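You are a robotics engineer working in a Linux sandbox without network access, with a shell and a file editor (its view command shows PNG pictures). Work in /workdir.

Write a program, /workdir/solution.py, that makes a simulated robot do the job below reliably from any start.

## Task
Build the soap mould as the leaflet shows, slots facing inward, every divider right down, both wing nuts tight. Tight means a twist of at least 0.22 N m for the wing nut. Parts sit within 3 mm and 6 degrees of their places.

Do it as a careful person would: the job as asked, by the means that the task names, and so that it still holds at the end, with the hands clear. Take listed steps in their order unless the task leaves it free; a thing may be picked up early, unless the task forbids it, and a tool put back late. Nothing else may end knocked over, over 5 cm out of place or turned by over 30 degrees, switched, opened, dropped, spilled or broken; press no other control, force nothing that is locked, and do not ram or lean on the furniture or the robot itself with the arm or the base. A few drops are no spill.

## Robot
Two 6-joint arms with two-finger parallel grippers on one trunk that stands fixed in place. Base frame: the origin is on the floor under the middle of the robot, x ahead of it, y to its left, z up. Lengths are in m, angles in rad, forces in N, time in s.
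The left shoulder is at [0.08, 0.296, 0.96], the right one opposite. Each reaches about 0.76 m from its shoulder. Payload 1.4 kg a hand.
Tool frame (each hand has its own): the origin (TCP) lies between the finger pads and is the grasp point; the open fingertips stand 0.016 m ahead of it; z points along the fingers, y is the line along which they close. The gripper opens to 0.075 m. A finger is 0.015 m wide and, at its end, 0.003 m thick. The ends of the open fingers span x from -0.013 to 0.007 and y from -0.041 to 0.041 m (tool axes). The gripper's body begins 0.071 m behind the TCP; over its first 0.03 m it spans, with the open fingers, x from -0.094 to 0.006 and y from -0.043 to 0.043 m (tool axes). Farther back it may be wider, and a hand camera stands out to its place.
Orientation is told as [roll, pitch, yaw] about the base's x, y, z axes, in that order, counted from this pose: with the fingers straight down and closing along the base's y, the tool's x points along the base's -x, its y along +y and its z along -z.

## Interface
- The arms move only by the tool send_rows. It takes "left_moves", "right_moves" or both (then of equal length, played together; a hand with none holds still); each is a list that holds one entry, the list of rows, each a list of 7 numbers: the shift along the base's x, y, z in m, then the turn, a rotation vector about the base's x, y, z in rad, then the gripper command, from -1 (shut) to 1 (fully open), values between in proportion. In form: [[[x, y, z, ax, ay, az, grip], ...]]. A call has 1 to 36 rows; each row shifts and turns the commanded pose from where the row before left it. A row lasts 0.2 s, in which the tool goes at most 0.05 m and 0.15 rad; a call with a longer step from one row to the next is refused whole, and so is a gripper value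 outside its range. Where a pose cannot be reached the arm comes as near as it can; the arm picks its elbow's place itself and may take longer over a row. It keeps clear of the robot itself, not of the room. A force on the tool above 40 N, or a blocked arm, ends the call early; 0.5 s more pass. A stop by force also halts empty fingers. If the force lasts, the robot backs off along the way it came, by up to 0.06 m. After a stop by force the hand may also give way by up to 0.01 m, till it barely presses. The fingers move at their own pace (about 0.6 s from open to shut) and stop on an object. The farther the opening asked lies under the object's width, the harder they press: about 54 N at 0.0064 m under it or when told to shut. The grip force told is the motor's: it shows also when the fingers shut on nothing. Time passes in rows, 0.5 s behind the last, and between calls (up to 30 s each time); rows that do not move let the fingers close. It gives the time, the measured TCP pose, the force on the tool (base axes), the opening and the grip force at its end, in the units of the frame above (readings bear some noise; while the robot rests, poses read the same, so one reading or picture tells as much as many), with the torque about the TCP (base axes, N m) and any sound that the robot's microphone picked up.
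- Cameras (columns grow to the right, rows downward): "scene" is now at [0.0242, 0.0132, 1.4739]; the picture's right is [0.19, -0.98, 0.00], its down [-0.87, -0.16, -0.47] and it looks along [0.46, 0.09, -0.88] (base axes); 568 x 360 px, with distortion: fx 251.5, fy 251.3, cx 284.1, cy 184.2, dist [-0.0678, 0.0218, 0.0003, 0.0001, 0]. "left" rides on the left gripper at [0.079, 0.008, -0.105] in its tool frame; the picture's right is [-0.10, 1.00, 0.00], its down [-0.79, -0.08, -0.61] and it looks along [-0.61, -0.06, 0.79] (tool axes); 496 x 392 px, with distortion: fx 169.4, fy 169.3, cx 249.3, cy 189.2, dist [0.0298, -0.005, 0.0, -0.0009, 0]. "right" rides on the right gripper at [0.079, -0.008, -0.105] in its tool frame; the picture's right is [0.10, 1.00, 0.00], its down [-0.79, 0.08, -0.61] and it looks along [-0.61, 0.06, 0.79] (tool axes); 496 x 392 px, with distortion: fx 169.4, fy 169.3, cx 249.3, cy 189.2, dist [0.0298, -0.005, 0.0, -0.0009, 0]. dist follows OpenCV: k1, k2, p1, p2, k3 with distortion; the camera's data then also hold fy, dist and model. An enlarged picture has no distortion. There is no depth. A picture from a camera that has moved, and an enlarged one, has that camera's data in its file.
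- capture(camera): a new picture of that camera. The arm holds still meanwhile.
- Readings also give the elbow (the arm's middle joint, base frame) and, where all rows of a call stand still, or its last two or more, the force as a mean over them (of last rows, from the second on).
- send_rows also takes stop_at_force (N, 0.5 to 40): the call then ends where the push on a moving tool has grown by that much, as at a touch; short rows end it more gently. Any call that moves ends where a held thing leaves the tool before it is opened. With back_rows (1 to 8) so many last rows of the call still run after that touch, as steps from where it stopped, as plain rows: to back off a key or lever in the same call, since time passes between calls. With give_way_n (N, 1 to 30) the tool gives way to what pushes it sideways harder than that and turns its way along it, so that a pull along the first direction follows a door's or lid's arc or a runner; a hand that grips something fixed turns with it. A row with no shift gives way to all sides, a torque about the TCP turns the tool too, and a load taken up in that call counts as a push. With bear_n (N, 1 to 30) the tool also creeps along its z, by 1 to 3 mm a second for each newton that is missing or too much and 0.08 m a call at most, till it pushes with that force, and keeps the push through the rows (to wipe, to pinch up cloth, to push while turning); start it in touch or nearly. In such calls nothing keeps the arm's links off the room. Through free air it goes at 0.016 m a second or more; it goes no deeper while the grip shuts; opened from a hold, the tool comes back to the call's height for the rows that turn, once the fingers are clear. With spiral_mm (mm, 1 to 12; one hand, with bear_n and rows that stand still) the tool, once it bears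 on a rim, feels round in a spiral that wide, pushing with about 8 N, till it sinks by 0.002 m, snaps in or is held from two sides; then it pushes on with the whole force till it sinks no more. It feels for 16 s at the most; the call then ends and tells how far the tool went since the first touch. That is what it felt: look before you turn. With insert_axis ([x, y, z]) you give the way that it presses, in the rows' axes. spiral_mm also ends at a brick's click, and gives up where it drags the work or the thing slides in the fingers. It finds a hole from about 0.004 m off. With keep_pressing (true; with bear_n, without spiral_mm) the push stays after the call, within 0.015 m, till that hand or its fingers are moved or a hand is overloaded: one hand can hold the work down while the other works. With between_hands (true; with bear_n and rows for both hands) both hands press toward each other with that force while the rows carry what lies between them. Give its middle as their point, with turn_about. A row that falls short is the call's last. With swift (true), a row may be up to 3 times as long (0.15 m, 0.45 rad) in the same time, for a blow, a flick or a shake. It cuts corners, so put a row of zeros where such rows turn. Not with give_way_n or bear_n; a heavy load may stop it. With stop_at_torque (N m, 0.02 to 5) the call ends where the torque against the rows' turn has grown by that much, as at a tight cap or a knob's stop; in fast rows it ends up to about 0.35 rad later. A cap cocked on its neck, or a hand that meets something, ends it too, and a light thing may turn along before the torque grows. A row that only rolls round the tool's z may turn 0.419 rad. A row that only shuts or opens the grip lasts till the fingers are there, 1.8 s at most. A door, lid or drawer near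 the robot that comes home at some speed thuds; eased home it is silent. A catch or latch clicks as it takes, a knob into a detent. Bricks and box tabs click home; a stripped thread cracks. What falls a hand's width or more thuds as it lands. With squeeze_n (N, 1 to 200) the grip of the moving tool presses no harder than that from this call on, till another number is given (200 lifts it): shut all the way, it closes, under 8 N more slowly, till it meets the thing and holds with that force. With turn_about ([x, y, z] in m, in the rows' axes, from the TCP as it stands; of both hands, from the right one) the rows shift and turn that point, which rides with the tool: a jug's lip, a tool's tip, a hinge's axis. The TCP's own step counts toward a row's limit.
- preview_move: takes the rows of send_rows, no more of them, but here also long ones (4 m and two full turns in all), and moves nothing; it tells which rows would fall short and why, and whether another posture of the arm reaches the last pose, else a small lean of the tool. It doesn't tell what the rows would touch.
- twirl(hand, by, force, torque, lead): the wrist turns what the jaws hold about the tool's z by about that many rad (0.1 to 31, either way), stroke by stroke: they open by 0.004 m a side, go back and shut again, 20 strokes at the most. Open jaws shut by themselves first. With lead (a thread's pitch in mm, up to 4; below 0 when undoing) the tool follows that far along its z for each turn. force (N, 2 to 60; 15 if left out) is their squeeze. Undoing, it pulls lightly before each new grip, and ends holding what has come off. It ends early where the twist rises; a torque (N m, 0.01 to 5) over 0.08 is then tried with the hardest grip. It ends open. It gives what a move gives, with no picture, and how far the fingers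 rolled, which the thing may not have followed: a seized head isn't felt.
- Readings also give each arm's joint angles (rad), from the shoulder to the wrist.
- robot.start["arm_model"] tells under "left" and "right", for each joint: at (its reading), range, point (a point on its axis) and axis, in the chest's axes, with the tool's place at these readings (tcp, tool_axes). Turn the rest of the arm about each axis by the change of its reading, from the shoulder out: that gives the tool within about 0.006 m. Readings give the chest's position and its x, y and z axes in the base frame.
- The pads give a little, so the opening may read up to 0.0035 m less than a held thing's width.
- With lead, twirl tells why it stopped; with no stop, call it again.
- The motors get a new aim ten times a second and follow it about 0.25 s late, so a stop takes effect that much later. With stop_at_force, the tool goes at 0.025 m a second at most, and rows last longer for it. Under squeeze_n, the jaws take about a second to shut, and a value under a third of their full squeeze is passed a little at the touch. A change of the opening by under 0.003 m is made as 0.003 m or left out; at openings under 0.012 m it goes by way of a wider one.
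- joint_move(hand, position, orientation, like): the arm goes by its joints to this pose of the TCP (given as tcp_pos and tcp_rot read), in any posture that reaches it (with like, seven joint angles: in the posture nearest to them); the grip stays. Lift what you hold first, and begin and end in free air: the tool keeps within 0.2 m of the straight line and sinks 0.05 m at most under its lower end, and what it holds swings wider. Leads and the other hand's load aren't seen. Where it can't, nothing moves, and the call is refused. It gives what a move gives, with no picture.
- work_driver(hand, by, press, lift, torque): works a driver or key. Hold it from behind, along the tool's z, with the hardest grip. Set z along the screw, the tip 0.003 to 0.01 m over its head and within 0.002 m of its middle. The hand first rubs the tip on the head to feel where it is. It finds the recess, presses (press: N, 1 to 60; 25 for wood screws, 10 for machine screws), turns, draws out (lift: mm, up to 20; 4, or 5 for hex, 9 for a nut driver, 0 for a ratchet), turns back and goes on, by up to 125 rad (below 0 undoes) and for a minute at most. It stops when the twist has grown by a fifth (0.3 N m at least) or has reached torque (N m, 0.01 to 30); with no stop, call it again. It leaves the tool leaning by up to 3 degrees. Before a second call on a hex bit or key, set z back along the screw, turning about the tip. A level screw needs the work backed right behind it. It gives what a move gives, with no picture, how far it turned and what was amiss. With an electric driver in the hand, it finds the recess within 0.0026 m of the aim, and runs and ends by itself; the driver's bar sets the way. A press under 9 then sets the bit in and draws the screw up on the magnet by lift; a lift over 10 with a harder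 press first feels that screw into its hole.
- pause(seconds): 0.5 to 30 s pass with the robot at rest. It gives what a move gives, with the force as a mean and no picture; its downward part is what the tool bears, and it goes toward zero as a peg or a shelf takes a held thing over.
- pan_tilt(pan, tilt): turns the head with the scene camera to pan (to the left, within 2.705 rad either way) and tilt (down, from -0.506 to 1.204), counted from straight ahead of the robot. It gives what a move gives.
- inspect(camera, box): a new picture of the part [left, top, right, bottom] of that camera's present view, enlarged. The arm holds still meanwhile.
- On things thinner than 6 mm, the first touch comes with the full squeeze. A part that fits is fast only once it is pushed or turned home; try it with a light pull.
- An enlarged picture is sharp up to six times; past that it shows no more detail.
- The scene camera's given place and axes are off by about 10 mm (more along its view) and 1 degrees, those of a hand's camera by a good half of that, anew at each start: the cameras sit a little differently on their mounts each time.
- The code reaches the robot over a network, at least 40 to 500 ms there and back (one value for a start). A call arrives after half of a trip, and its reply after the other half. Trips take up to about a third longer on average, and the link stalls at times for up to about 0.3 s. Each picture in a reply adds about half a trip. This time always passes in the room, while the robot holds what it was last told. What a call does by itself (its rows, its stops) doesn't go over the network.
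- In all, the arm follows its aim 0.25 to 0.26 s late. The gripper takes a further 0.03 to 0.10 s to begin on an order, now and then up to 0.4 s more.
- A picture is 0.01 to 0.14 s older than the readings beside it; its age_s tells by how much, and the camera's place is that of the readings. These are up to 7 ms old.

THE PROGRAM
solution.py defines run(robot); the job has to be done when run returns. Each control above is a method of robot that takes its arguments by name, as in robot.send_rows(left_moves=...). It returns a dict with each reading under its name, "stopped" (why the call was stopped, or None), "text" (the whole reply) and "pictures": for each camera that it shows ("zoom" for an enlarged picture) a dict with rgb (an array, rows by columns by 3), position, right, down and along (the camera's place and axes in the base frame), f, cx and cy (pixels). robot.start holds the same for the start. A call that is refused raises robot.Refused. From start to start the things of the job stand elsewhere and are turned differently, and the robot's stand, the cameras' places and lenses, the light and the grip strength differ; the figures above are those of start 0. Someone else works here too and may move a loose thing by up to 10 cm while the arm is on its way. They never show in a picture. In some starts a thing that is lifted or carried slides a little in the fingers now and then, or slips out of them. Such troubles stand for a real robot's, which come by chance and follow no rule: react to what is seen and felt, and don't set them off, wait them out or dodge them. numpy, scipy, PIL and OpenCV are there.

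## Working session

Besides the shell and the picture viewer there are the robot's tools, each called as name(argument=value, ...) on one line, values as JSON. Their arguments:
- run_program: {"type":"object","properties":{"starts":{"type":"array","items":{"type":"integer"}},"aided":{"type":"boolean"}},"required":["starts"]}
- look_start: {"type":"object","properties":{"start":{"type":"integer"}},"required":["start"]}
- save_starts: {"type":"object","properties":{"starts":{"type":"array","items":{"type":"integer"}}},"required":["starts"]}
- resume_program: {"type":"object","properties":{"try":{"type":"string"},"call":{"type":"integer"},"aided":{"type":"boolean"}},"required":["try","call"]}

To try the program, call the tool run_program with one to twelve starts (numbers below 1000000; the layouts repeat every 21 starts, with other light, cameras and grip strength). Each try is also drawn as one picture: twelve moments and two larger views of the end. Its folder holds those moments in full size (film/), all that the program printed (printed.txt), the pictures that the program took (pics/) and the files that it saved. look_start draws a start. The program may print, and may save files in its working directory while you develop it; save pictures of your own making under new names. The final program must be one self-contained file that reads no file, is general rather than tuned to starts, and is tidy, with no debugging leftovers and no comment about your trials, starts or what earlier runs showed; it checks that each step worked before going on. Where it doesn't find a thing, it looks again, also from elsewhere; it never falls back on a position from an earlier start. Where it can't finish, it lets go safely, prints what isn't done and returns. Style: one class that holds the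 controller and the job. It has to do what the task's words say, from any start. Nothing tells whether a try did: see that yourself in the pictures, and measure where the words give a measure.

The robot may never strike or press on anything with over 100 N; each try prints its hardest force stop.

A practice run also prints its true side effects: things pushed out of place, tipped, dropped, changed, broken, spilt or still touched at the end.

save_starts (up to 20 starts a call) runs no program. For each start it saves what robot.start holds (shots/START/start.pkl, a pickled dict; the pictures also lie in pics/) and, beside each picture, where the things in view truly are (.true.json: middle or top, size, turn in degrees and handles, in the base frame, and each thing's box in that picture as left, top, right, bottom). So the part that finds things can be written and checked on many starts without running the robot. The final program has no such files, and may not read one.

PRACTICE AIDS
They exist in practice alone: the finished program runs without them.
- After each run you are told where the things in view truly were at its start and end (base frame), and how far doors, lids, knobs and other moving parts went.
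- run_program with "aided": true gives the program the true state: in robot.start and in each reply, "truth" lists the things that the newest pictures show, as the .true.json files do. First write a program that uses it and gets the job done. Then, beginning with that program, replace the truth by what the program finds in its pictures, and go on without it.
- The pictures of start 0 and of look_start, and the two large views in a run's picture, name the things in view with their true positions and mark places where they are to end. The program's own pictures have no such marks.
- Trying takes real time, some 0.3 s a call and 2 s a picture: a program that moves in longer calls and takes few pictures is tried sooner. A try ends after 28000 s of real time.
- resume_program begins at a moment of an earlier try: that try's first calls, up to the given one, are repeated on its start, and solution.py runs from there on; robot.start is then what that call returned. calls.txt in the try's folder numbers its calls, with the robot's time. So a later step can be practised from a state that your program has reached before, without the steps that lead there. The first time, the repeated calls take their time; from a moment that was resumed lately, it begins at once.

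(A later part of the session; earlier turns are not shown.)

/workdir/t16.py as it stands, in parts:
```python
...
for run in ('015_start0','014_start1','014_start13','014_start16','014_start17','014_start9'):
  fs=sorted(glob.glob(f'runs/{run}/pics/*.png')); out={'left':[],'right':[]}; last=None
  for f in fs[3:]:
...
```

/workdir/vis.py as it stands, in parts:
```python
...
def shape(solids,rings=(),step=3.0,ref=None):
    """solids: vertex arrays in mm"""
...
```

```bash
cd /workdir && cat src/h_hand.py
```

```text
    # -------------------------------------------------------------- handling

    def approach(self, arm, part, tool, opening, sink=0.0):
        """Brings the open jaws round a part, to a tool pose in its frame, looking twice on the way down."""
        arm.opening = opening
        self.travel(arm, inverse(arm.chain, raised(part.pose @ tool, 0.055))[0])
        tip = apply(part.pose @ tool, (0, 0, 0.016))
        over = min(apply(part.pose, part.shape.corners)[:, 2].max() - tip[2] + 0.008, 0.065)
        if part.on or part.shape in (BASE, NUT):
            there = self.look(arm, part, doubt=(6 * MM, 2 * DEG))
        else:
            there = self.choose(arm, part, look_alikes(part.shape, [part.pose], [0], part.shape.slides), 0.012)
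        if there:
            self.settle(arm, raised(part.pose @ tool, over), within=2 * MM)
            there = self.look(arm, part, doubt=(2 * MM, 1 * DEG)) or part.held is not None
        if not there:
            raise Setback(f"the {part.shape.name} is no longer in its place")
        self.settle(arm, part.pose @ tool, within=1.5 * MM, tries=2)
        if sink:
            self.slide(arm, raised(part.pose @ tool, -sink), pace=0.1, shiver=0.7)
        miss = gap(self.tool(arm), part.pose @ tool)
        DEBUG('  approach miss', dev(inv(part.pose @ tool) @ self.tool(arm)), arm.force)
        if norm(miss[:3]) > 6 * MM + sink:
            raise Setback(f"the jaws did not get round the {part.shape.name}")

    def pick(self, plan, part):
        """Takes a part up from where it lies, or out of the other hand."""
        arm, grasp, other = plan.arm, plan.grasp, self.other(plan.arm)
        self.failed.append(part.pose @ plan.approach)
        self.approach(arm, part, plan.approach, plan.opening, grasp.sink)
        self.grip(arm, 0, squeeze_n=grasp.squeeze)
        DEBUG('  width', arm.width, grasp.width)
        if abs(arm.width - grasp.width + 1 * MM) > 2.8 * MM:
            raise Setback(f"the jaws did not shut on the {part.shape.name}")
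        self.failed.pop()
        miss = gap(np.eye(4), inv(self.tool(arm)) @ part.pose @ plan.approach) * (1, 0, 1, 0, 1, 0)
        part.haunt = part.on and (part.on, inv(part.on.pose) @ part.pose)
        part.held, part.on, part.askew = pose(miss[:3], turn(miss[3:])) @ inv(grasp.tool), None, False
        arm.load, arm.grasped = part, arm.width
        if other.load:
            other.load = None
            self.release(other, min(other.width + 0.025, WIDE_OPEN))
            self.slide(other, self.tool(other) @ pose(-0.05 * UP), pace=0.3)
        self.slide(arm, raised(self.tool(arm), 0.02), raised(self.tool(arm), 0.06), pace=0.35)
        self.check_load(arm)

    def check_load(self, arm):
        """Measures how the load sits in the jaws."""
        part = arm.load
        slack = SLIPPED * ((0.35, 1, 0.35, 1, 1, 1) if part.shape is NUT else 1)
        if abs(part.held[1, 2]) > 0.7:  # held by its edges, it may have any roll
            slack = TUMBLED
        body = Record(shape=part.shape, pose=inv(arm.mount) @ part.held, held=True, slack=slack)
        view = self.picture(arm, apply(body.pose, part.shape.at))
        covers = [(jaws(round(arm.width / MM)), inv(arm.mount))]
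        fit([view], np.eye(4), ROUGH, [body], covers, narrowing(0.04 * view.f))
        REPORT(self, arm, 'load', part)
        if made_out([body]):
            part.held = arm.mount @ body.pose

    def drop_load(self, arm):
        """Notes that the load no longer moves with the hand, and the way that it has come."""
        if part := arm.load:
            ends = np.array([part.pose, self.tool(arm) @ part.held])
            self.trails[part.shape.name] |= self.ground & footprint(ends[:, :3, 3], 0.12)
            part.pose, part.held, arm.load = ends[1], None, None

    def release(self, arm, opening):
        """Takes the strain off the arm and opens the jaws."""
        self.glide(arm, self.posture(arm))
        self.drop_load(arm)
        self.grip(arm, opening)

    def withdraw(self, arm, lift=0.055):
        here = self.tool(arm)
        self.slide(arm, raised(here, 0.02), pace=0.25, shiver=0.7)
        self.slide(arm, raised(here, lift), pace=0.6)

    def let_go(self, arm, lift=0.055):
        self.release(arm, min(arm.width + RELEASE, WIDE_OPEN))
        self.withdraw(arm, lift)

    def put_down(self, arm, frame):
        """Sets the load on the table."""
        part = arm.load
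        self.travel(arm, inverse(arm.chain, raised(frame @ inv(part.held), 0.05))[0])
        self.check_load(arm)
        self.settle(arm, raised(frame @ inv(part.held), 0.008), within=2 * MM)
        self.slide(arm, raised(frame @ inv(part.held), -0.007), pace=0.15, shiver=0.7)
        DEBUG('  put', dev(inv(frame) @ self.tool(arm) @ part.held), arm.force)
        arm.fix = raised(arm.fix, TABLE - apply(self.tool(arm) @ part.held, part.shape.corners)[:, 2].min())
        self.let_go(arm)
        rest = max(part.shape.rests, key=lambda entry: entry[2, :3] @ part.pose[2, :3])
        place = part.pose @ inv(rest)
        part.pose, part.haunt = level(*place[:2, 3], TABLE, yaw_of(place)) @ rest, None
        if not self.look(arm, part):
            raise Setback(f"the {part.shape.name} did not stay as it was set down")

    def lay_down(self, arm):
        """Sets the load on a free place that its grasp allows, upright if it can be, or else straight down."""
        part, tool = arm.load, inv(arm.load.held)
        fingers = apply(tool, jaws(round(arm.width / MM)).corners)
        for rest in [resting(part.shape, quarter) for quarter in (0, 1, 3, 2)]:
            frames, costs = self.spots(part, [rest])
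            frames = raised(frames, max(0, -apply(rest, fingers)[:, 2].min()))
            cost, row = self.cheapest(arm, frames[:, None] @ tool, costs[:, None], [arm.width + RELEASE], self.things())
            if cost[0] < np.inf:
                return self.put_down(arm, frames[row[0]])
        height = apply(self.tool(arm) @ part.held, part.shape.corners)[:, 2].min() - TABLE
        self.slide(arm, raised(self.tool(arm), -height), pace=0.15, stop_at_force=10)
        self.let_go(arm)

    def hold_out(self, arm, goals, extra):
        """Holds the load in the air, top side up. Returns the other hand's plan for taking it from there to a goal."""
        part, options = arm.load, []
        tools = IN_THE_AIR @ inv(part.held)
        postures, room = inverse(arm.chain, tools)
        for k in np.flatnonzero(room > 0.06):
            part.pose = IN_THE_AIR[k]
            if len(options) > 5 and part.pose[2, 2] < 0.9:
                break
            clear = self.room(self.hand(tools[k], WIDE_OPEN, part), self.things()) >= 0.03
            if clear and (plan := self.plan(part, goals, extra)):
                options.append((plan.cost + plan.strain + 0.15 / room[k], postures[k], plan))
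        if not options:
            raise Setback(f"the {part.shape.name} cannot be handed over")
        _, posture, plan = min(options, key=lambda option: option[0])
        self.travel(arm, posture)
        self.check_load(arm)
        part.pose = self.tool(arm) @ part.held
        return plan

    def fetch(self, part, goals, extra=0.0):
        """Gets a part into a hand that can take it to one of the goals. Returns the plan for that."""
        for attempt in range(8):
            self.make_sure(part)
            plan = self.plan(part, goals, extra) if part.pose[2, 2] > 0.7 or part.shape is NUT else None
            hand_over = not (plan or part.on or part.shape is NUT)
            if hand_over:
                plan = self.plan(part, IN_THE_AIR)
            awkward = not plan or plan.strain > 5 and attempt < 2 and self.lies_low(part)
            if awkward and not part.on and self.rake(part):
                continue
            if part.on is self.block and not (plan and (plan.direct or abs(self.block_shift) > 0.06)):
                self.move_block(-0.045 * np.sign(self.nearer_arm(part)[1] @ self.block.pose[:3, 1]))
            elif plan:
                self.pick(plan, part)
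                if hand_over:
                    plan = self.hold_out(plan.arm, goals, extra)
                    self.pick(plan, part)
                if plan.direct:
                    return plan
                self.put_down(plan.arm, plan.goal)
        raise Setback(f"no grasp takes the {part.shape.name} to its place")

    def set_aside(self, part):
        """Moves a part to a free place; a nut is stood up on the way."""
        leans = [turn([angle * DEG, 0, 0]) for angle in ((-22, 22) if part.shape is NUT else (0,))]
        rests = [pose(-UP * (part.shape.corners @ lean[2]).min(), lean) for lean in leans]
        frames, costs = self.spots(part, rests)
        plan = self.fetch(part, frames, costs[:, None])
        self.put_down(plan.arm, plan.goal)

    # -------------------------------------------------------------- shifting things along the table

    def plan_drag(self, ways, shift, things):
        """Chooses the arm and the way in for moving the shut jaws by a shift, or by the most of it, if any serve."""
        plans = []
        for arm, share in product(self.arms, (1, 0.6)):
            extra = self.effort(arm, pose(share * shift) @ ways.tools) + ways.costs + 8 * (1 - share)
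            costs, rows = self.cheapest(arm, ways.tools, extra, ways.openings, things)
            way = rows[costs.argmin()], costs.argmin()
            plans.append(Record(cost=costs.min(), arm=arm, tool=ways.tools[way], opening=ways.openings[way],
                                shift=share * shift))
        return min((plan for plan in plans if plan.cost < np.inf), key=lambda plan: plan.cost, default=None)

    def drag(self, plan, part):
        """Carries out such a plan at a part. Returns how far the hand went."""
        if not plan:
            raise Setback(f"the {part.shape.name} is out of reach")
        arm = plan.arm
        self.approach(arm, part, inv(part.pose) @ plan.tool, plan.opening, 0 if plan.opening else 3 * MM)
        self.grip(arm, 0, squeeze_n=200)
        if plan.opening and arm.width < 1.5 * MM:
            raise Setback(f"the jaws did not shut on the {part.shape.name}")
        start = self.tool(arm)
        self.slide(arm, moved(start, plan.shift + unit(plan.shift) * (0.01 if part is self.base else 0.005)), pace=0.25)
        done = (self.tool(arm) - start)[:3, 3] * (1, 1, 0)
        DEBUG('  dragged', part.shape.name, arm.side, plan.shift * 1e3, done * 1e3, arm.force)
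        self.let_go(arm, 0.075)
        return done

    def rake(self, part):
        """Pushes a part that is hard to reach toward the middle of the table with the shut jaws. Says if it could."""
        corners, middle = apply(part.pose, part.shape.corners), apply(part.pose, part.shape.middle)
        blocked = np.any([footprint(apply(frame, shape.corners), 0.02) for shape, frame in self.things(part)], 0)
        wish = unit(np.array([0.38 - middle[0], np.clip(middle[1], -0.3, 0.3) - middle[1], 0]))
        ways = turn(np.outer((0, 25, -25, 50, -50, 75, -75), UP * DEG)) @ wish
        swept = [(blocked & footprint(np.vstack([corners, corners + 0.06 * each]))).sum() for each in ways]
        way = ways[np.argmin(swept - 100 * ways @ wish)]
        rim = ((part.shape.high - part.shape.middle) / np.abs(way @ part.pose[:3, :3]).clip(1e-3)).min()
        outward = unit(self.nearer_arm(part)[1])
        axes = turn(UP * np.arctan2(outward[1], outward[0])) @ np.array(
            [turn([0, -lean * DEG, 0]) @ turn(UP * roll * DEG) @ FINGERS_DOWN
             for lean, roll in product((-25, 0, 15, 30, 40, 50), range(-90, 91, 45))])
        gaps, along = np.array(list(product((0.012, 0.02, 0.028, 0.036), (0, 0.7, -0.7)))).T[..., None]
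        tips = middle - (rim + gaps) * way + along * part.shape.high[0] * part.pose[:3, 0]
        tools = pose(tips[:, None] - 0.016 * axes[:, :, 2], axes)
        tools[..., 2, 3] += TABLE + 0.6 * (middle[2] - TABLE) - (tools[..., 2, :] @ TIP_ENDS.T).min(-1)
        ways_in = Record(tools=tools, costs=100 * gaps + 20 * np.abs(along), openings=np.zeros(tools.shape[:2]))
        plan = self.plan_drag(ways_in, 0.08 * way, self.things())
        if plan:
            done = self.drag(plan, part)
            part.pose = moved(part.pose, done - 0.015 * way)
            yaws = [0] if part.shape is NUT else np.arange(-45, 46, 15) * DEG
            part.guesses = look_alikes(part.shape, [part.pose], yaws)
        return bool(plan)

    def move_block(self, way):
        """Shifts the block across its slots, by the nearest divider in it. block_shift sums up these ways."""
        group = self.group(self.block)
        part = min(group[1:], key=lambda each: norm(self.nearer_arm(each)[1]))
        self.make_sure(part)
        across = self.block.pose[:3, 1]
        plan = self.plan_drag(self.ways_in(part, part.shape.grasps), way * across, self.things(part))
        done = self.drag(plan, part)
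        for member in group:
            member.pose = moved(member.pose, done)
        self.block_shift += done @ across
        self.block_shift *= abs(self.block_shift) > 0.012
        if not self.look(plan.arm, part, doubt=(8 * MM, 5 * DEG)):
            raise Setback("the divider block is not where it was pulled to")

    def choose_way(self):
        """Poses that lead the base, clear of the dividers' block, to where both arms can work all over it."""
        start, rack = self.base.pose, self.group(self.block)
        space = space_round(np.any([footprint(apply(part.pose, part.shape.corners)) for part in rack], 0))
        yaw = yaw_of(start) + wrap(np.pi / 2 - yaw_of(start), np.pi)
        rim, best, least = BASE.at[BASE.at[:, 2] < 5 * MM], None, np.inf
        loose = [apply(part.pose, part.shape.corners) for part in self.parts if part.shape in LOOSE and not part.on]
        for x, y in product(np.arange(0.35, 0.5, 0.01), np.arange(-0.06, 0.19, 0.02)):
            first, end, place = np.r_[start[:2, 3], yaw_of(start)], np.array([x, y, yaw]), level(x, y, TABLE, yaw)
            stretch = self.stretch(place @ np.array(NUT.seats)).max()
            remote = 2 * x + abs(y) + 8 * max(0, y - 0.1) + 30 * max(0, stretch - 0.44)
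            if remote > least or not self.top[cells_of(apply(place, 1.08 * rim))].all():
                continue
            for bend, via in enumerate(((first + end) / 2, (x, first[1], yaw), (first[0], y, yaw))):
                stages = np.r_[np.linspace(first, via, 12), np.linspace(via, end, 12)]
                way = [level(a, b, TABLE, c) for a, b, c in stages]
                gaps = np.array([space[cells_of(apply(frame, rim))].min() for frame in way])
                tight = (min(0.04, gaps[0]) - gaps.min()).clip(0) + (0.04 - gaps[-1]).clip(0)
                tight += 4 * (min(0.012, gaps[0]) - gaps.min()).clip(0)
                swept = np.concatenate([apply(frame, 1.25 * rim[::8]) for frame in way])
                inside = hull_planes(np.vstack([swept - UP, swept + UP]))[None]
                in_the_way = sum(depth_in(inside, corners).max() > 0 for corners in loose)
                cost = remote + 0.02 * bool(bend) + 8 * tight + 0.04 * in_the_way
                if cost < least:
                    best, least = way, cost
        if not best:
            raise Setback("there is no room to work on the base")
        return best

    def pull_base(self, stud, shift):
        """Pulls the base along the table by a stud or, if that is out of reach, lengthwise by the other one."""
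        for stud, shift in ((stud, shift), (stud * (-1, 1, 1), -0.4 * stud[0] * self.base.pose[:3, 0])):
            ways = self.ways_in(self.base, [grasp for grasp in BASE.grasps if grasp.tool[0, 3] * stud[0] > 0])
            if plan := self.plan_drag(ways, shift, self.things()):
                break
        done = self.drag(plan, self.base)
        before, lever = self.base.pose, 1.8 * self.base.pose[:3, :3] @ stud
        spin = np.arctan2(np.cross(lever, done)[2], lever @ (lever + done))
        self.base.pose = about(apply(before, stud), UP * spin, done) @ before
        if not self.look(plan.arm, self.base, doubt=(15 * MM, 6 * DEG)):
            raise Setback("the base is not where it was pulled to")
        DEBUG('  spin', spin / DEG, wrap(yaw_of(self.base.pose) - yaw_of(before)) / DEG)

    def bring_base(self):
        """Clears the way and draws the base within good reach."""
        way = self.choose_way()
        self.reserved = np.any([footprint(apply(frame, BASE.corners), 0.025) for frame in way], 0)
        for part in self.parts:
            in_the_way = (self.reserved & footprint(apply(part.pose, part.shape.corners))).any()
            if part.shape in LOOSE and not part.on and in_the_way:
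                self.set_aside(part)
        studs = np.array([seat[:3, 3] for seat in NUT.seats])
        track = np.array([apply(frame, studs) for frame in way])
        for _ in range(30):
            shifts = track - apply(self.base.pose, studs)
            lengths = norm(shifts, axis=2).max(1)
            DEBUG('base', self.base.pose[:2, 3] * 1e3, yaw_of(self.base.pose) / DEG, 'left', lengths[-1])
            if lengths[-1] < (0.015 if self.stretch(self.base.pose @ np.array(NUT.seats)).max() < 0.46 else 0.007):
                self.reserved, self.base.done, self.workplace = False, True, self.base.pose
                return
            ahead = shifts[np.flatnonzero(lengths <= max(0.075, lengths.min() + 0.02))[-1]]
            pull = norm(ahead, axis=1) + 0.3 * (ahead * unit(studs * (1, 0, 0) @ self.base.pose[:3, :3].T)).sum(1)
            self.pull_base(studs[pull.argmax()], ahead[pull.argmax()])
        raise Setback("the base would not come nearer")

    # -------------------------------------------------------------- fitting the parts

    def watch(self, arm, part, frame, tools):
        """Brings an arm's camera to where it sees best how high a part is. The other hand keeps to the tool poses."""
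        other, point = self.other(arm), apply(frame, part.shape.middle + UP * part.shape.drop / 2)
        hands = [self.hand(tool, other.width, other.load) for tool in tools]
        bones = [skeleton(other.chain, self.solve(other, tool)[0]) for tool in tools]
        arm.fix, arm.opening, options = np.eye(4), WIDE_OPEN, []
        postures = self.vantages(arm, point, 0.26)
        along, across, up = (((forward(arm.chain, postures) @ arm.mount)[:, :3, 3] - point) @ frame[:3, :3]).T ** 2
        across += along * (1 if part.shape is NUT else 0.05)
        for posture in postures[np.argsort(-across / (across + up) / np.sqrt(along + across + up))]:
            tool = forward(arm.chain, posture)
            hand = self.hand(tool, WIDE_OPEN)
            if (all(norm(posture - option[1]) > 0.3 for option in options)
                    and min(elbow_room(skeleton(arm.chain, posture), each) for each in bones) > 0
                    and self.room(hand, sum(hands, []), 0.05) >= 0.05 and self.room(hand, self.things()) >= 0.03):
                back = inv(tool @ arm.mount)
                scene = [(shape, back @ place) for shape, place in self.things() + hands[0] + hand[:1]]
                rises = edges_in_sight(part.shape, back @ frame, scene)[1][:, 2]
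                options.append((np.square(rises).sum() / norm(apply(back, point)), posture))
                if len(options) == 15:
                    break
        if options:
            self.travel(arm, max(options, key=lambda option: option[0])[1], alone=False)
        DEBUG('  watch', np.array([round(o[0]) for o in options]), self.camera(arm)[:3, 3])

    def side_view(self, arm, part):
        """Measures with an arm's camera how high and how level a part is over the base. Returns its pose, if seen."""
        other, camera = self.other(arm), self.camera(arm)
        frame = self.tool(other) @ part.held if other.load else part.pose
        bodies = [self.body(each) for each in self.group(self.base) if each is not part]
        bodies.append(Record(shape=part.shape, pose=frame, held=False, slack=SINKING))
        hands = self.hand(self.tool(other), other.width) + self.hand(self.tool(arm), arm.width)[:1]
        covers = [(shape, inv(camera) @ place) for shape, place in hands + [self.floor]]
        points = apply(self.base.pose, BASE.at)
        points = points[norm((points - frame[:3, 3])[:, :2], axis=1) < 0.04 + 2 * part.shape.high[0]]
        view = self.picture(arm, apply(inv(camera), np.vstack([points, apply(frame, part.shape.corners)])), 9)
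        result = fit([view], camera, 3 * STEADY, bodies, covers, narrowing(0.03 * view.f))
        REPORT(self, arm, 'side', part)
        DEBUG('   change', dev(inv(frame) @ bodies[-1].pose))
        if not made_out(bodies[:-1]) or bodies[-1].support < 20:
            return None
        arm.fix = result.camera @ inv(camera) @ arm.fix
        if other.load:
            part.held = inv(self.tool(other)) @ bodies[-1].pose
        if other.load and part.shape in WALLS:
            turned = Record(shape=part.shape, pose=bodies[-1].pose @ HALF_TURN, held=False, slack=PLAY)
            fit([view], result.camera, STEADY, bodies[:-1] + [turned], covers, (3, 2))
            DEBUG('   facing', bodies[-1].score - turned.score)
            if turned.score > bodies[-1].score + CLEAR_LEAD:
                part.held = part.held @ HALF_TURN
                raise Setback(f"the {part.shape.name} faces the wrong way")
        return bodies[-1].pose

    def over_seat(self, arm, seat, height, aside=(0, 0)):
        """The tool's pose that has the load at a height over its seat."""
        return self.base.pose @ seat @ pose((*aside, height)) @ inv(arm.load.held)

    def sight_seat(self, arm, seat, doubt):
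        """Measures the load and its seat through the holding hand's camera, the end under the camera closely."""
        part = arm.load
        frames = self.base.pose @ seat, self.tool(arm) @ part.held
        points = np.vstack([apply(frame, part.shape.at) for frame in frames])
        _, down, along = apply(inv(self.camera(arm)), points).T
        nearest = points[down / along < (down / along).min() + 0.25]
        spots = [points, nearest] if doubt[0] < 3 * MM else [np.vstack([points, apply(self.base.pose, BASE.corners)])]
        if not self.look(arm, self.base, *spots, doubt=doubt):
            raise Setback("the base is no longer in its place")

    def height_over(self, arm, part, seat):
        """How far the part's higher end is from being right down, as an arm sees it or the other one feels it."""
        frame, other = self.side_view(arm, part), self.other(arm)
        if frame is None and not other.load:
            return np.inf
        frame = inv(self.base.pose @ seat) @ (self.tool(other) @ part.held if other.load else frame)
        DEBUG('  at', dev(frame), other.force)
        return frame[2, 3] + abs(frame[2, 0]) * part.shape.high[0]

    def line_up(self, arm, seat):
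        """Brings the load over its seat, which is a pose in the base's frame."""
        self.travel(arm, inverse(arm.chain, self.over_seat(arm, seat, max(arm.load.shape.drop + 0.025, 0.05)))[0])
        self.check_load(arm)
        self.sight_seat(arm, seat, (6 * MM, 2 * DEG))

    def feel_in(self, arm, seat, rim, radius):
        """Sets the load lightly on a rim at a height over its seat, and circles there so that it drops in."""
        self.settle(arm, self.over_seat(arm, seat, rim + 0.005))
        self.sight_seat(arm, seat, (2 * MM, 0.7 * DEG))
        self.settle(arm, self.over_seat(arm, seat, rim + 0.0015), within=0.9 * MM)
        DEBUG('  from', dev(inv(self.base.pose @ seat) @ self.tool(arm) @ arm.load.held))
        circling = [self.over_seat(arm, seat, rim - 0.004, radius * spot) for spot in SPIRAL[:None if radius else 1]]
        self.slide(arm, *circling, self.over_seat(arm, seat, rim - 0.009), pace=0.05, shiver=1)

    def lower(self, arm, seat, depth, more_tools=()):
        """Lowers the load into its seat, watched by the other hand, until it is less than a depth over it."""
        part, rim, other = arm.load, arm.load.shape.drop, self.other(arm)
        self.line_up(arm, seat)
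        part.haunt = None if part.shape is NUT else (self.base, seat)
        tools = [self.over_seat(arm, seat, height) for height in (0, 0.04, 0.09)]
        self.watch(other, part, self.base.pose @ seat, [*tools, *more_tools])
        self.side_view(other, part)
        for radius in FEELING:
            self.feel_in(arm, seat, rim, radius)
            height = self.height_over(other, part, seat)
            if height < rim - 2.2 * MM:
                self.slide(arm, self.over_seat(arm, seat, depth - 0.011), pace=0.12, shiver=1, stop_at_force=15)
                height = self.height_over(other, part, seat)
            if height < depth:
                return
            rim = min(height, part.shape.drop)
        raise Setback(f"the {part.shape.name} would not go in")

    def insert(self, arm, seat):
        """Puts the load into its seat, lets go, and makes sure that it is right down."""
        part, other = arm.load, self.other(arm)
        self.lower(arm, seat, 3.3 * MM)
        self.let_go(arm)
        part.pose, part.on = self.base.pose @ seat, self.base
        if self.height_over(other, part, seat) > 1.8 * MM:
            self.rest(other)
            self.watch(arm, part, part.pose, [self.tool(other)])
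            if (height := self.height_over(arm, part, seat)) > 2 * MM:
                part.pose = raised(part.pose, min(height, 0.005))
                raise Setback(f"the {part.shape.name} did not stay right down")

    def free_seats(self, part):
        placed = [inv(self.base.pose) @ other.pose for other in self.group(self.base)
                  if other.shape is part.shape and other is not part]
        return [seat for seat in part.shape.seats if all(norm((seat - frame)[:2, 3]) > 0.025 for frame in placed)]

    def fit_in(self, part):
        """Puts a part into one of the free seats."""
        seats = self.free_seats(part)
        if part.shape not in WALLS:
            seats += [seat @ HALF_TURN for seat in seats]
        while self.block_shift and self.group(part) == [self.block, part]:
            self.move_block(-np.clip(self.block_shift, -0.05, 0.05))
        plan = self.fetch(part, self.base.pose @ np.array(seats))
        self.insert(plan.arm, seats[plan.index])
        part.done = True
```

```bash
cd /workdir && cat > pm.py <<'E'
"""montage of a run's own pictures: python3 pm.py run start cols id ..."""
import sys,cv2,glob,numpy as np
r,s,cols=int(sys.argv[1]),sys.argv[2],int(sys.argv[3]); ims=[]
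for k in sys.argv[4:]:
    f=glob.glob(f'runs/{r:03d}_start{s}/pics/{int(k):03d}_*.png')[0]; im=cv2.imread(f); sc=min(320/im.shape[1],250/im.shape[0])
    im=cv2.resize(im,None,fx=sc,fy=sc,interpolation=cv2.INTER_AREA); cv2.putText(im,k,(3,16),0,0.6,(0,255,255),2); ims.append(im)
W=np.zeros((252*((len(ims)+cols-1)//cols),322*cols,3),np.uint8)
for k,i in enumerate(ims): W[(k//cols)*252:(k//cols)*252+i.shape[0],(k%cols)*322:(k%cols)*322+i.shape[1]]=i
cv2.imwrite('v/m.png',W)
E
python3 pm.py 52 76 5 461 464 469 492 495 549 551 556 578 631 632 634 636 640 665 667 671 695 697; ls runs/052_start76/pics | grep png | awk -F_ '$1>385 && $1<425' | tr '\n' ' '; awk '$1>385 && $1<415' runs/052_start76/calls.txt | awk '{printf "%s:%s:%s ", $1,int($2),substr($4,1,4)}'; cat src/f_find.py
```

```text
388_zoom.png 390_zoom.png 391_zoom.png 393_zoom.png 397_zoom.png 398_zoom.png 401_zoom.png 403_zoom.png 409_zoom.png 412_zoom.png 415_zoom.png 420_zoom.png 424_zoom.png 386:634:send 387:635:send 388:637:send 389:640:send 390:640:insp 391:646:send 392:646:insp 393:648:send 394:649:send 395:651:send 396:652:send 397:652:insp 398:656:send 399:661:send 400:661:insp 401:664:send 402:666:send 403:668:send 404:668:insp 405:669:send 406:670:send 407:672:send 408:674:send 409:677:send 410:678:join 411:680:send 412:680:capt 413:682:send 414:682:capt 
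    def add_part(self, shape, frame=np.eye(4), on=None, lost=True):
        """on is the part that carries this one; guesses are the poses it may have until it has been examined.

        Its haunt is the carrier and the place there that it last came out of or was about to go into.
        It is askew where it has fallen and rests on none of its sides.
        """
        part = Record(number=len(self.parts), shape=shape, pose=frame, on=on, lost=lost,
                      held=None, guesses=[], haunt=None, askew=False, match=0, done=False)
        self.parts.append(part)
        return part

    def group(self, part):
        """The part that stands on the table under this one, or itself, followed by all that it carries."""
        root = part.on or part
        return [root] + [other for other in self.parts if other.on is root]

    def take_stock(self):
        """Calibrates the arms and finds everything on the table."""
        shots = self.survey()
        base = self.calibrate(shots)
        corner, leaflet = map_table([(shot.view, self.camera_of(shot)) for shot in shots])
        DEBUG('edge', corner[:2, 3] * 1e3, yaw_of(corner) / DEG, 'leaflet', leaflet[:2, 3] * 1e3, yaw_of(leaflet) / DEG)
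        self.floor = (FLOOR, corner)
        self.top = footprint(apply(corner, box(0, 1, 0, TABLE_WIDTH, 0, 0)))
        self.ground = self.top & footprint(box(0, 0.8, -ASIDE, ASIDE, 0, 0))
        self.ground &= ~footprint(apply(leaflet, box(-0.21, 0.21, -0.095, 0.4, 0, 0)))
        self.add_part(LEAFLET, leaflet, lost=False)
        self.base, self.block = self.add_part(BASE, base, lost=False), self.add_part(BLOCK)
        for shape, frame in RACK:
            self.add_part(shape, frame, self.block)
        for shape in (SIDE, SIDE, BAR, BAR, END, END, NUT, NUT):
            self.add_part(shape)
        self.search_table(shots)

    def search_table(self, shots):
        """Finds the lost parts, each from the shots and then from close by."""
        for part in self.parts:
            if part.lost and not part.on:
                if not (self.in_haunt(part) or self.track_down(part, shots) or self.group(part) == [self.block]):
                    raise Setback(f"a {part.shape.name} is nowhere to be seen")
                for member in self.group(part):
                    member.lost = False

    def in_haunt(self, part):
        """Whether a part that was lost has dropped into its haunt."""
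        if part.haunt:
            (part.on, place), part.haunt, before = part.haunt, None, part.pose
            part.pose, part.guesses, part.askew = part.on.pose @ place, [], False
            if not any(self.look(self.go_and_see(part, aside), part) for aside in (0, 50 * DEG)):
                part.on, part.pose = None, before
        return part.on

    def track_down(self, part, shots):
        """Searches the table for a part, with more shots from other places each time that it is not found."""
        known = [thing for thing in self.parts if not thing.lost]
        taken = np.any([footprint(apply(thing.pose, thing.shape.corners)) for thing in known], 0)
        free, misses = self.ground & ~cv2.dilate(taken.astype(np.uint8), disc(16 * MM)).astype(bool), 0
        for x in (None, None, 0.4, 0.62, 0.5):
            if x == 0.4:
                shots[:] = self.survey()
            for arm, y in product(self.arms if x else [], (0.45, 0.25, 0.05)):
                self.travel(arm, self.vantages(arm, np.array([x, y * arm.outward[0], TABLE]), 0.32)[0])
                shots.append(self.shoot(arm))
            views, part.askew, match = [(shot.view, self.camera_of(shot)) for shot in shots], False, 0
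            if locate(carve(views, known, self.top), self.group(part), free & (misses < 2)):
                misses = misses + footprint(apply(part.pose, part.shape.middle)[None], 0.03)
                if self.examine(part) and not taken[cells_of(apply(part.pose, part.shape.middle))]:
                    match = max(part.match, 0.35)
                else:
                    shots += [self.shoot(arm) for arm in self.arms if not arm.resting]
            if self.lies_askew(part, views, match) or match:
                return True
        return False

    def lies_askew(self, part, views, match):
        """Tries all poses for a part that has a poor match so far, under the ways that its kind was carried along."""
        trail = self.trails.get(part.shape.name)
        if np.any(trail) and match < (0.45 if part.shape is NUT else 0.8):
            alike = [thing for thing in self.parts if not thing.lost and thing.shape.colour == part.shape.colour]
            before, part.askew = part.pose, True
            found = locate(carve(views, alike, self.top), [part], trail) and self.examine(part)
            middle = apply(part.pose, part.shape.middle[None])
            apart = all(depth_in(thing.shape.planes, apply(inv(thing.pose), middle)) < -1.5 * MM for thing in alike)
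            if not (found and apart and part.match > match + 0.1):
                part.pose, part.guesses, part.askew = before, [], False
        return part.askew

    def body(self, part):
        slack = IN_RACK if part.on is self.block else PLAY if part.on else FIXED if part.held is None else SLIPPED
        if part.shape is NUT:
            slack = ON_THREAD if part.on else FIXED if part.pose[2, 2] > 0.7 else ROCKING
        return Record(shape=part.shape, pose=part.pose, held=False, slack=TUMBLED if part.askew else slack)

    def match(self, arm, views, group, doubt, reaches):
        """Fits a group of parts, which may have shifted on the table, and the hand's load to some views."""
        camera, centre = self.camera(arm), apply(group[0].pose, group[0].shape.middle)
        shifts = np.c_[np.eye(6)[:, :2] * doubt[0], np.r_[np.cross(UP, camera[:3, 3] - centre), UP] * doubt[1]]
        bodies = [self.body(part) for part in group]
        if arm.load:
            bodies.append(Record(shape=arm.load.shape, pose=inv(arm.mount) @ arm.load.held, held=True, slack=IN_HAND))
        left_out = [part for part in self.parts if part.lost] + [self.parts[part.number] for part in group]
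        near = [thing for thing in self.things(*left_out) if norm(thing[1][:3, 3] - centre) < 0.25]
        hands = [self.hand(self.tool(each), each.width)[0] for each in self.arms]
        covers = [(shape, inv(camera) @ frame) for shape, frame in near + hands + [self.floor]]
        result = fit(views, camera, arm.doubt + shifts @ shifts.T, bodies, covers, reaches)
        change = camera @ inv(result.camera)
        result.shift = about(centre, UP * turn_of(change), (apply(change, centre) - centre) * (1, 1, 0))
        result.fix, result.bodies = result.shift @ inv(change), bodies
        return result

    def accept(self, arm, group, result):
        """Takes a match for true: what is level in it goes to the parts, the rest corrects the arm."""
        for part, body in zip(group, result.bodies):
            part.pose, part.match = result.shift @ body.pose, body.match
        arm.fix = result.fix @ arm.fix
        if arm.load:
            arm.load.held = arm.mount @ result.bodies[-1].pose

    def look(self, arm, part, *spots, doubt=(4 * MM, 1.5 * DEG)):
        """Measures a part that is about where it was, with its group and the load. Says whether it was there.

        Each of the spots, which are sets of points, gets an enlarged picture.
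        """
        group, views = self.group(part), []
        for points in spots or [apply(part.pose, part.shape.at)]:
            points = apply(inv(self.camera(arm)), points)
            spread = doubt[0] / np.median(norm(points, axis=1))
            views.append(self.picture(arm, points, 6 + 2 * spread * arm.lens.f))
        result = self.match(arm, views, group, doubt, narrowing(2.5 * spread * views[-1].f))
        REPORT(self, arm, 'look', part, result)
        own = [body for body, member in zip(result.bodies, group) if part in (member, member.on)]
        if not (made_out(own) or made_out(result.bodies[:len(group)]) and own[0].support > 0.45 * own[0].edges):
            return None
        self.accept(arm, group, result)
        return result

    def nearer_arm(self, part):
        """The arm that is nearer to a part, and the level way from its shoulder to the part's middle."""
        ways = [(apply(part.pose, part.shape.middle) - arm.chain.points[0]) * (1, 1, 0) for arm in self.arms]
        return min(zip(self.arms, ways), key=lambda entry: norm(entry[1]))

    def go_and_see(self, part, aside):
        """Brings the nearer hand's camera over a part, facing it if it is a plate. Returns that arm."""
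        arm, way = self.nearer_arm(part)
        arm.fix, arm.opening = np.eye(4), WIDE_OPEN
        if part.shape in PLATES:
            aside += wrap(yaw_of(part.pose) + np.pi / 2 - np.arctan2(way[1], way[0]), np.pi).clip(-1, 1)
        point = apply(part.pose, part.shape.middle)
        for posture in self.vantages(arm, point, 0.2 + 0.3 * part.shape.high[0], aside, 25 * DEG):
            tool = forward(arm.chain, posture)
            if tool[2, 3] > TABLE + 0.09 and self.room(self.hand(tool, WIDE_OPEN), self.things()) >= 0.03:
                self.travel(arm, posture)
                return arm
        raise Setback(f"there is no place to look at the {part.shape.name} from")

    def choose(self, arm, part, guesses, margin):
        """Takes a picture, and accepts the guess at a part's pose that fits it best when moved by up to a margin.

        Returns the scores and poses of all, the best first, or none if the part is not there.
        """
        group = self.group(part)
        layout = [inv(part.pose) @ member.pose for member in group]
        points = np.vstack([apply(inv(self.camera(arm)) @ guess @ place, member.shape.at)
                            for guess in guesses for member, place in zip(group, layout)])
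        spread = margin / np.median(norm(points, axis=1))
        view, results = self.picture(arm, points, 6 + spread * arm.lens.f), []
        for guess in guesses:
            trial = [Record(**vars(member) | dict(pose=guess @ place)) for member, place in zip(group, layout)]
            results.append(self.match(arm, [view], trial, (margin / 2, 8 * margin), narrowing(spread * view.f)))
        results.sort(key=lambda result: -result.tally[4])
        DEBUG('  scores', np.array([result.tally[4] for result in results[:8]]).round())
        REPORT(self, arm, 'choose', part, results[0])
        if not made_out(results[0].bodies):
            return []
        self.accept(arm, group, results[0])
        return [(result.tally[4], result.shift @ result.bodies[0].pose) for result in results]

    def examine(self, part):
        """Settles from close by how a part lies, out of its guesses and their look-alikes. Says whether it is there.

        A slotted wall is looked at until it is clear which way its slots face.
        """
        shape, verdicts = part.shape, []
        for aside in (0, 45 * DEG, -45 * DEG):
            arm = self.go_and_see(part, aside)
            ranking = self.choose(arm, part, look_alikes(shape, part.guesses or [part.pose], shape.yaws), 0.02)
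            best = look_alikes(shape, [frame for _, frame in ranking[:2]], shape.yaws[:2], shape.slides)
            if best and (ranking := self.choose(arm, part, best, 0.007)):
                rivals = [score for score, frame in ranking if shape in WALLS and frame[:3, 1] @ part.pose[:3, 1] < 0.5
                          or shape is SIDE and frame[:3, 2] @ part.pose[:3, 2] < 0.5]
                verdicts.append((ranking[0][0] - max(rivals, default=-np.inf), part.pose))
                DEBUG('  lead', verdicts[-1][0])
                if verdicts[-1][0] > CLEAR_LEAD:
                    break
        if verdicts:
            part.pose, part.guesses = max(verdicts, key=lambda verdict: verdict[0])[1], []
        return bool(verdicts)

    def make_sure(self, part):
        """Examines a part, or what carries it, if that is only guessed at."""
        root = self.group(part)[0]
        if root.guesses and not self.examine(root):
            raise Setback(f"the {root.shape.name} is not where it seemed to be")Traceback (most recent call last):
  File "/workdir/pm.py", line 5, in <module>
    f=glob.glob(f'runs/{r:03d}_start{s}/pics/{int(k):03d}_*.png')[0]; im=cv2.imread(f); sc=min(320/im.shape[1],250/im.shape[0])
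      ~~~~~~~~~~~~~~~~~~~~~~~~~~~~~~~~~~~~~~~~~~~~~~~~~~~~~~~~~~~^^^
IndexError: list index out of range
```

View /workdir/v/m.png

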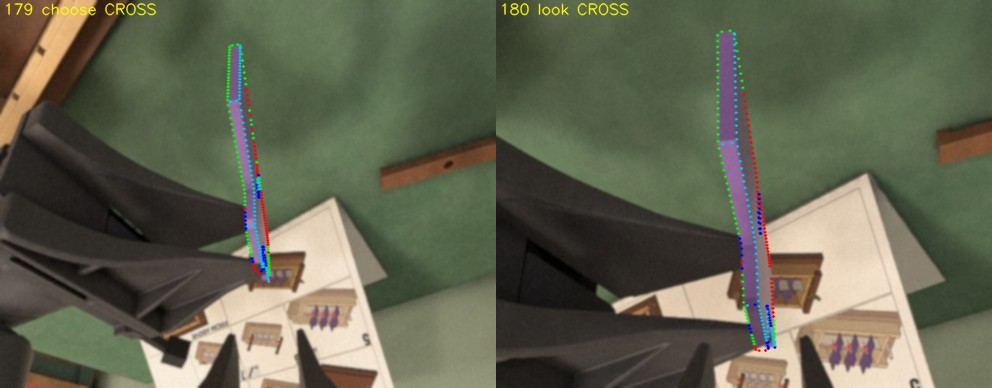

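```bash
cd /workdir && cat > pm.py <<'E'
"""montage of a run's own pictures by call number: python3 pm.py run start cols call ..."""
import sys,cv2,glob,os,numpy as np
r,s,cols=int(sys.argv[1]),sys.argv[2],int(sys.argv[3]); ims=[]; d=f'runs/{r:03d}_start{s}'
fs=sorted((f for f in glob.glob(d+'/pics/*.png') if not os.path.basename(f).startswith('000')),key=lambda f:int(os.path.basename(f).split('_')[0]))
cs=[l.split()[0] for l in open(d+'/calls.txt') if 'inspect' in l or 'capture' in l]
print(len(fs),len(cs)); M=dict(zip(cs,fs))
for k in sys.argv[4:]:
    im=cv2.imread(M[k]); sc=min(320/im.shape[1],250/im.shape[0])
    im=cv2.resize(im,None,fx=sc,fy=sc,interpolation=cv2.INTER_AREA); cv2.putText(im,k,(3,16),0,0.6,(0,255,255),2); ims.append(im)
W=np.zeros((252*((len(ims)+cols-1)//cols),322*cols,3),np.uint8)
for k,i in enumerate(ims): W[(k//cols)*252:(k//cols)*252+i.shape[0],(k%cols)*322:(k%cols)*322+i.shape[1]]=i
cv2.imwrite('v/m.png',W)
E
python3 pm.py 52 76 5 400 404 461 464 469 492 495 549 551 556 578 634 636 640 665 667 671 695 697; awk '$1>350 && $1<388' runs/052_start76/calls.txt | awk '{printf "%s:%s:%s ", $1,int($2),substr($4,1,4)}'
```

```text
385 385
351:574:send 352:576:send 353:578:send 354:578:insp 355:578:insp 356:580:send 357:583:send 358:583:insp 359:589:send 360:589:insp 361:590:send 362:591:send 363:594:send 364:595:send 365:595:insp 366:599:send 367:603:send 368:603:insp 369:606:send 370:607:send 371:608:insp 372:610:send 373:612:send 374:613:send 375:615:send 376:615:insp 377:624:send 378:625:send 379:625:insp 380:625:insp 381:628:send 382:629:insp 383:631:send 384:631:insp 385:631:insp 386:634:send 387:635:send 
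```

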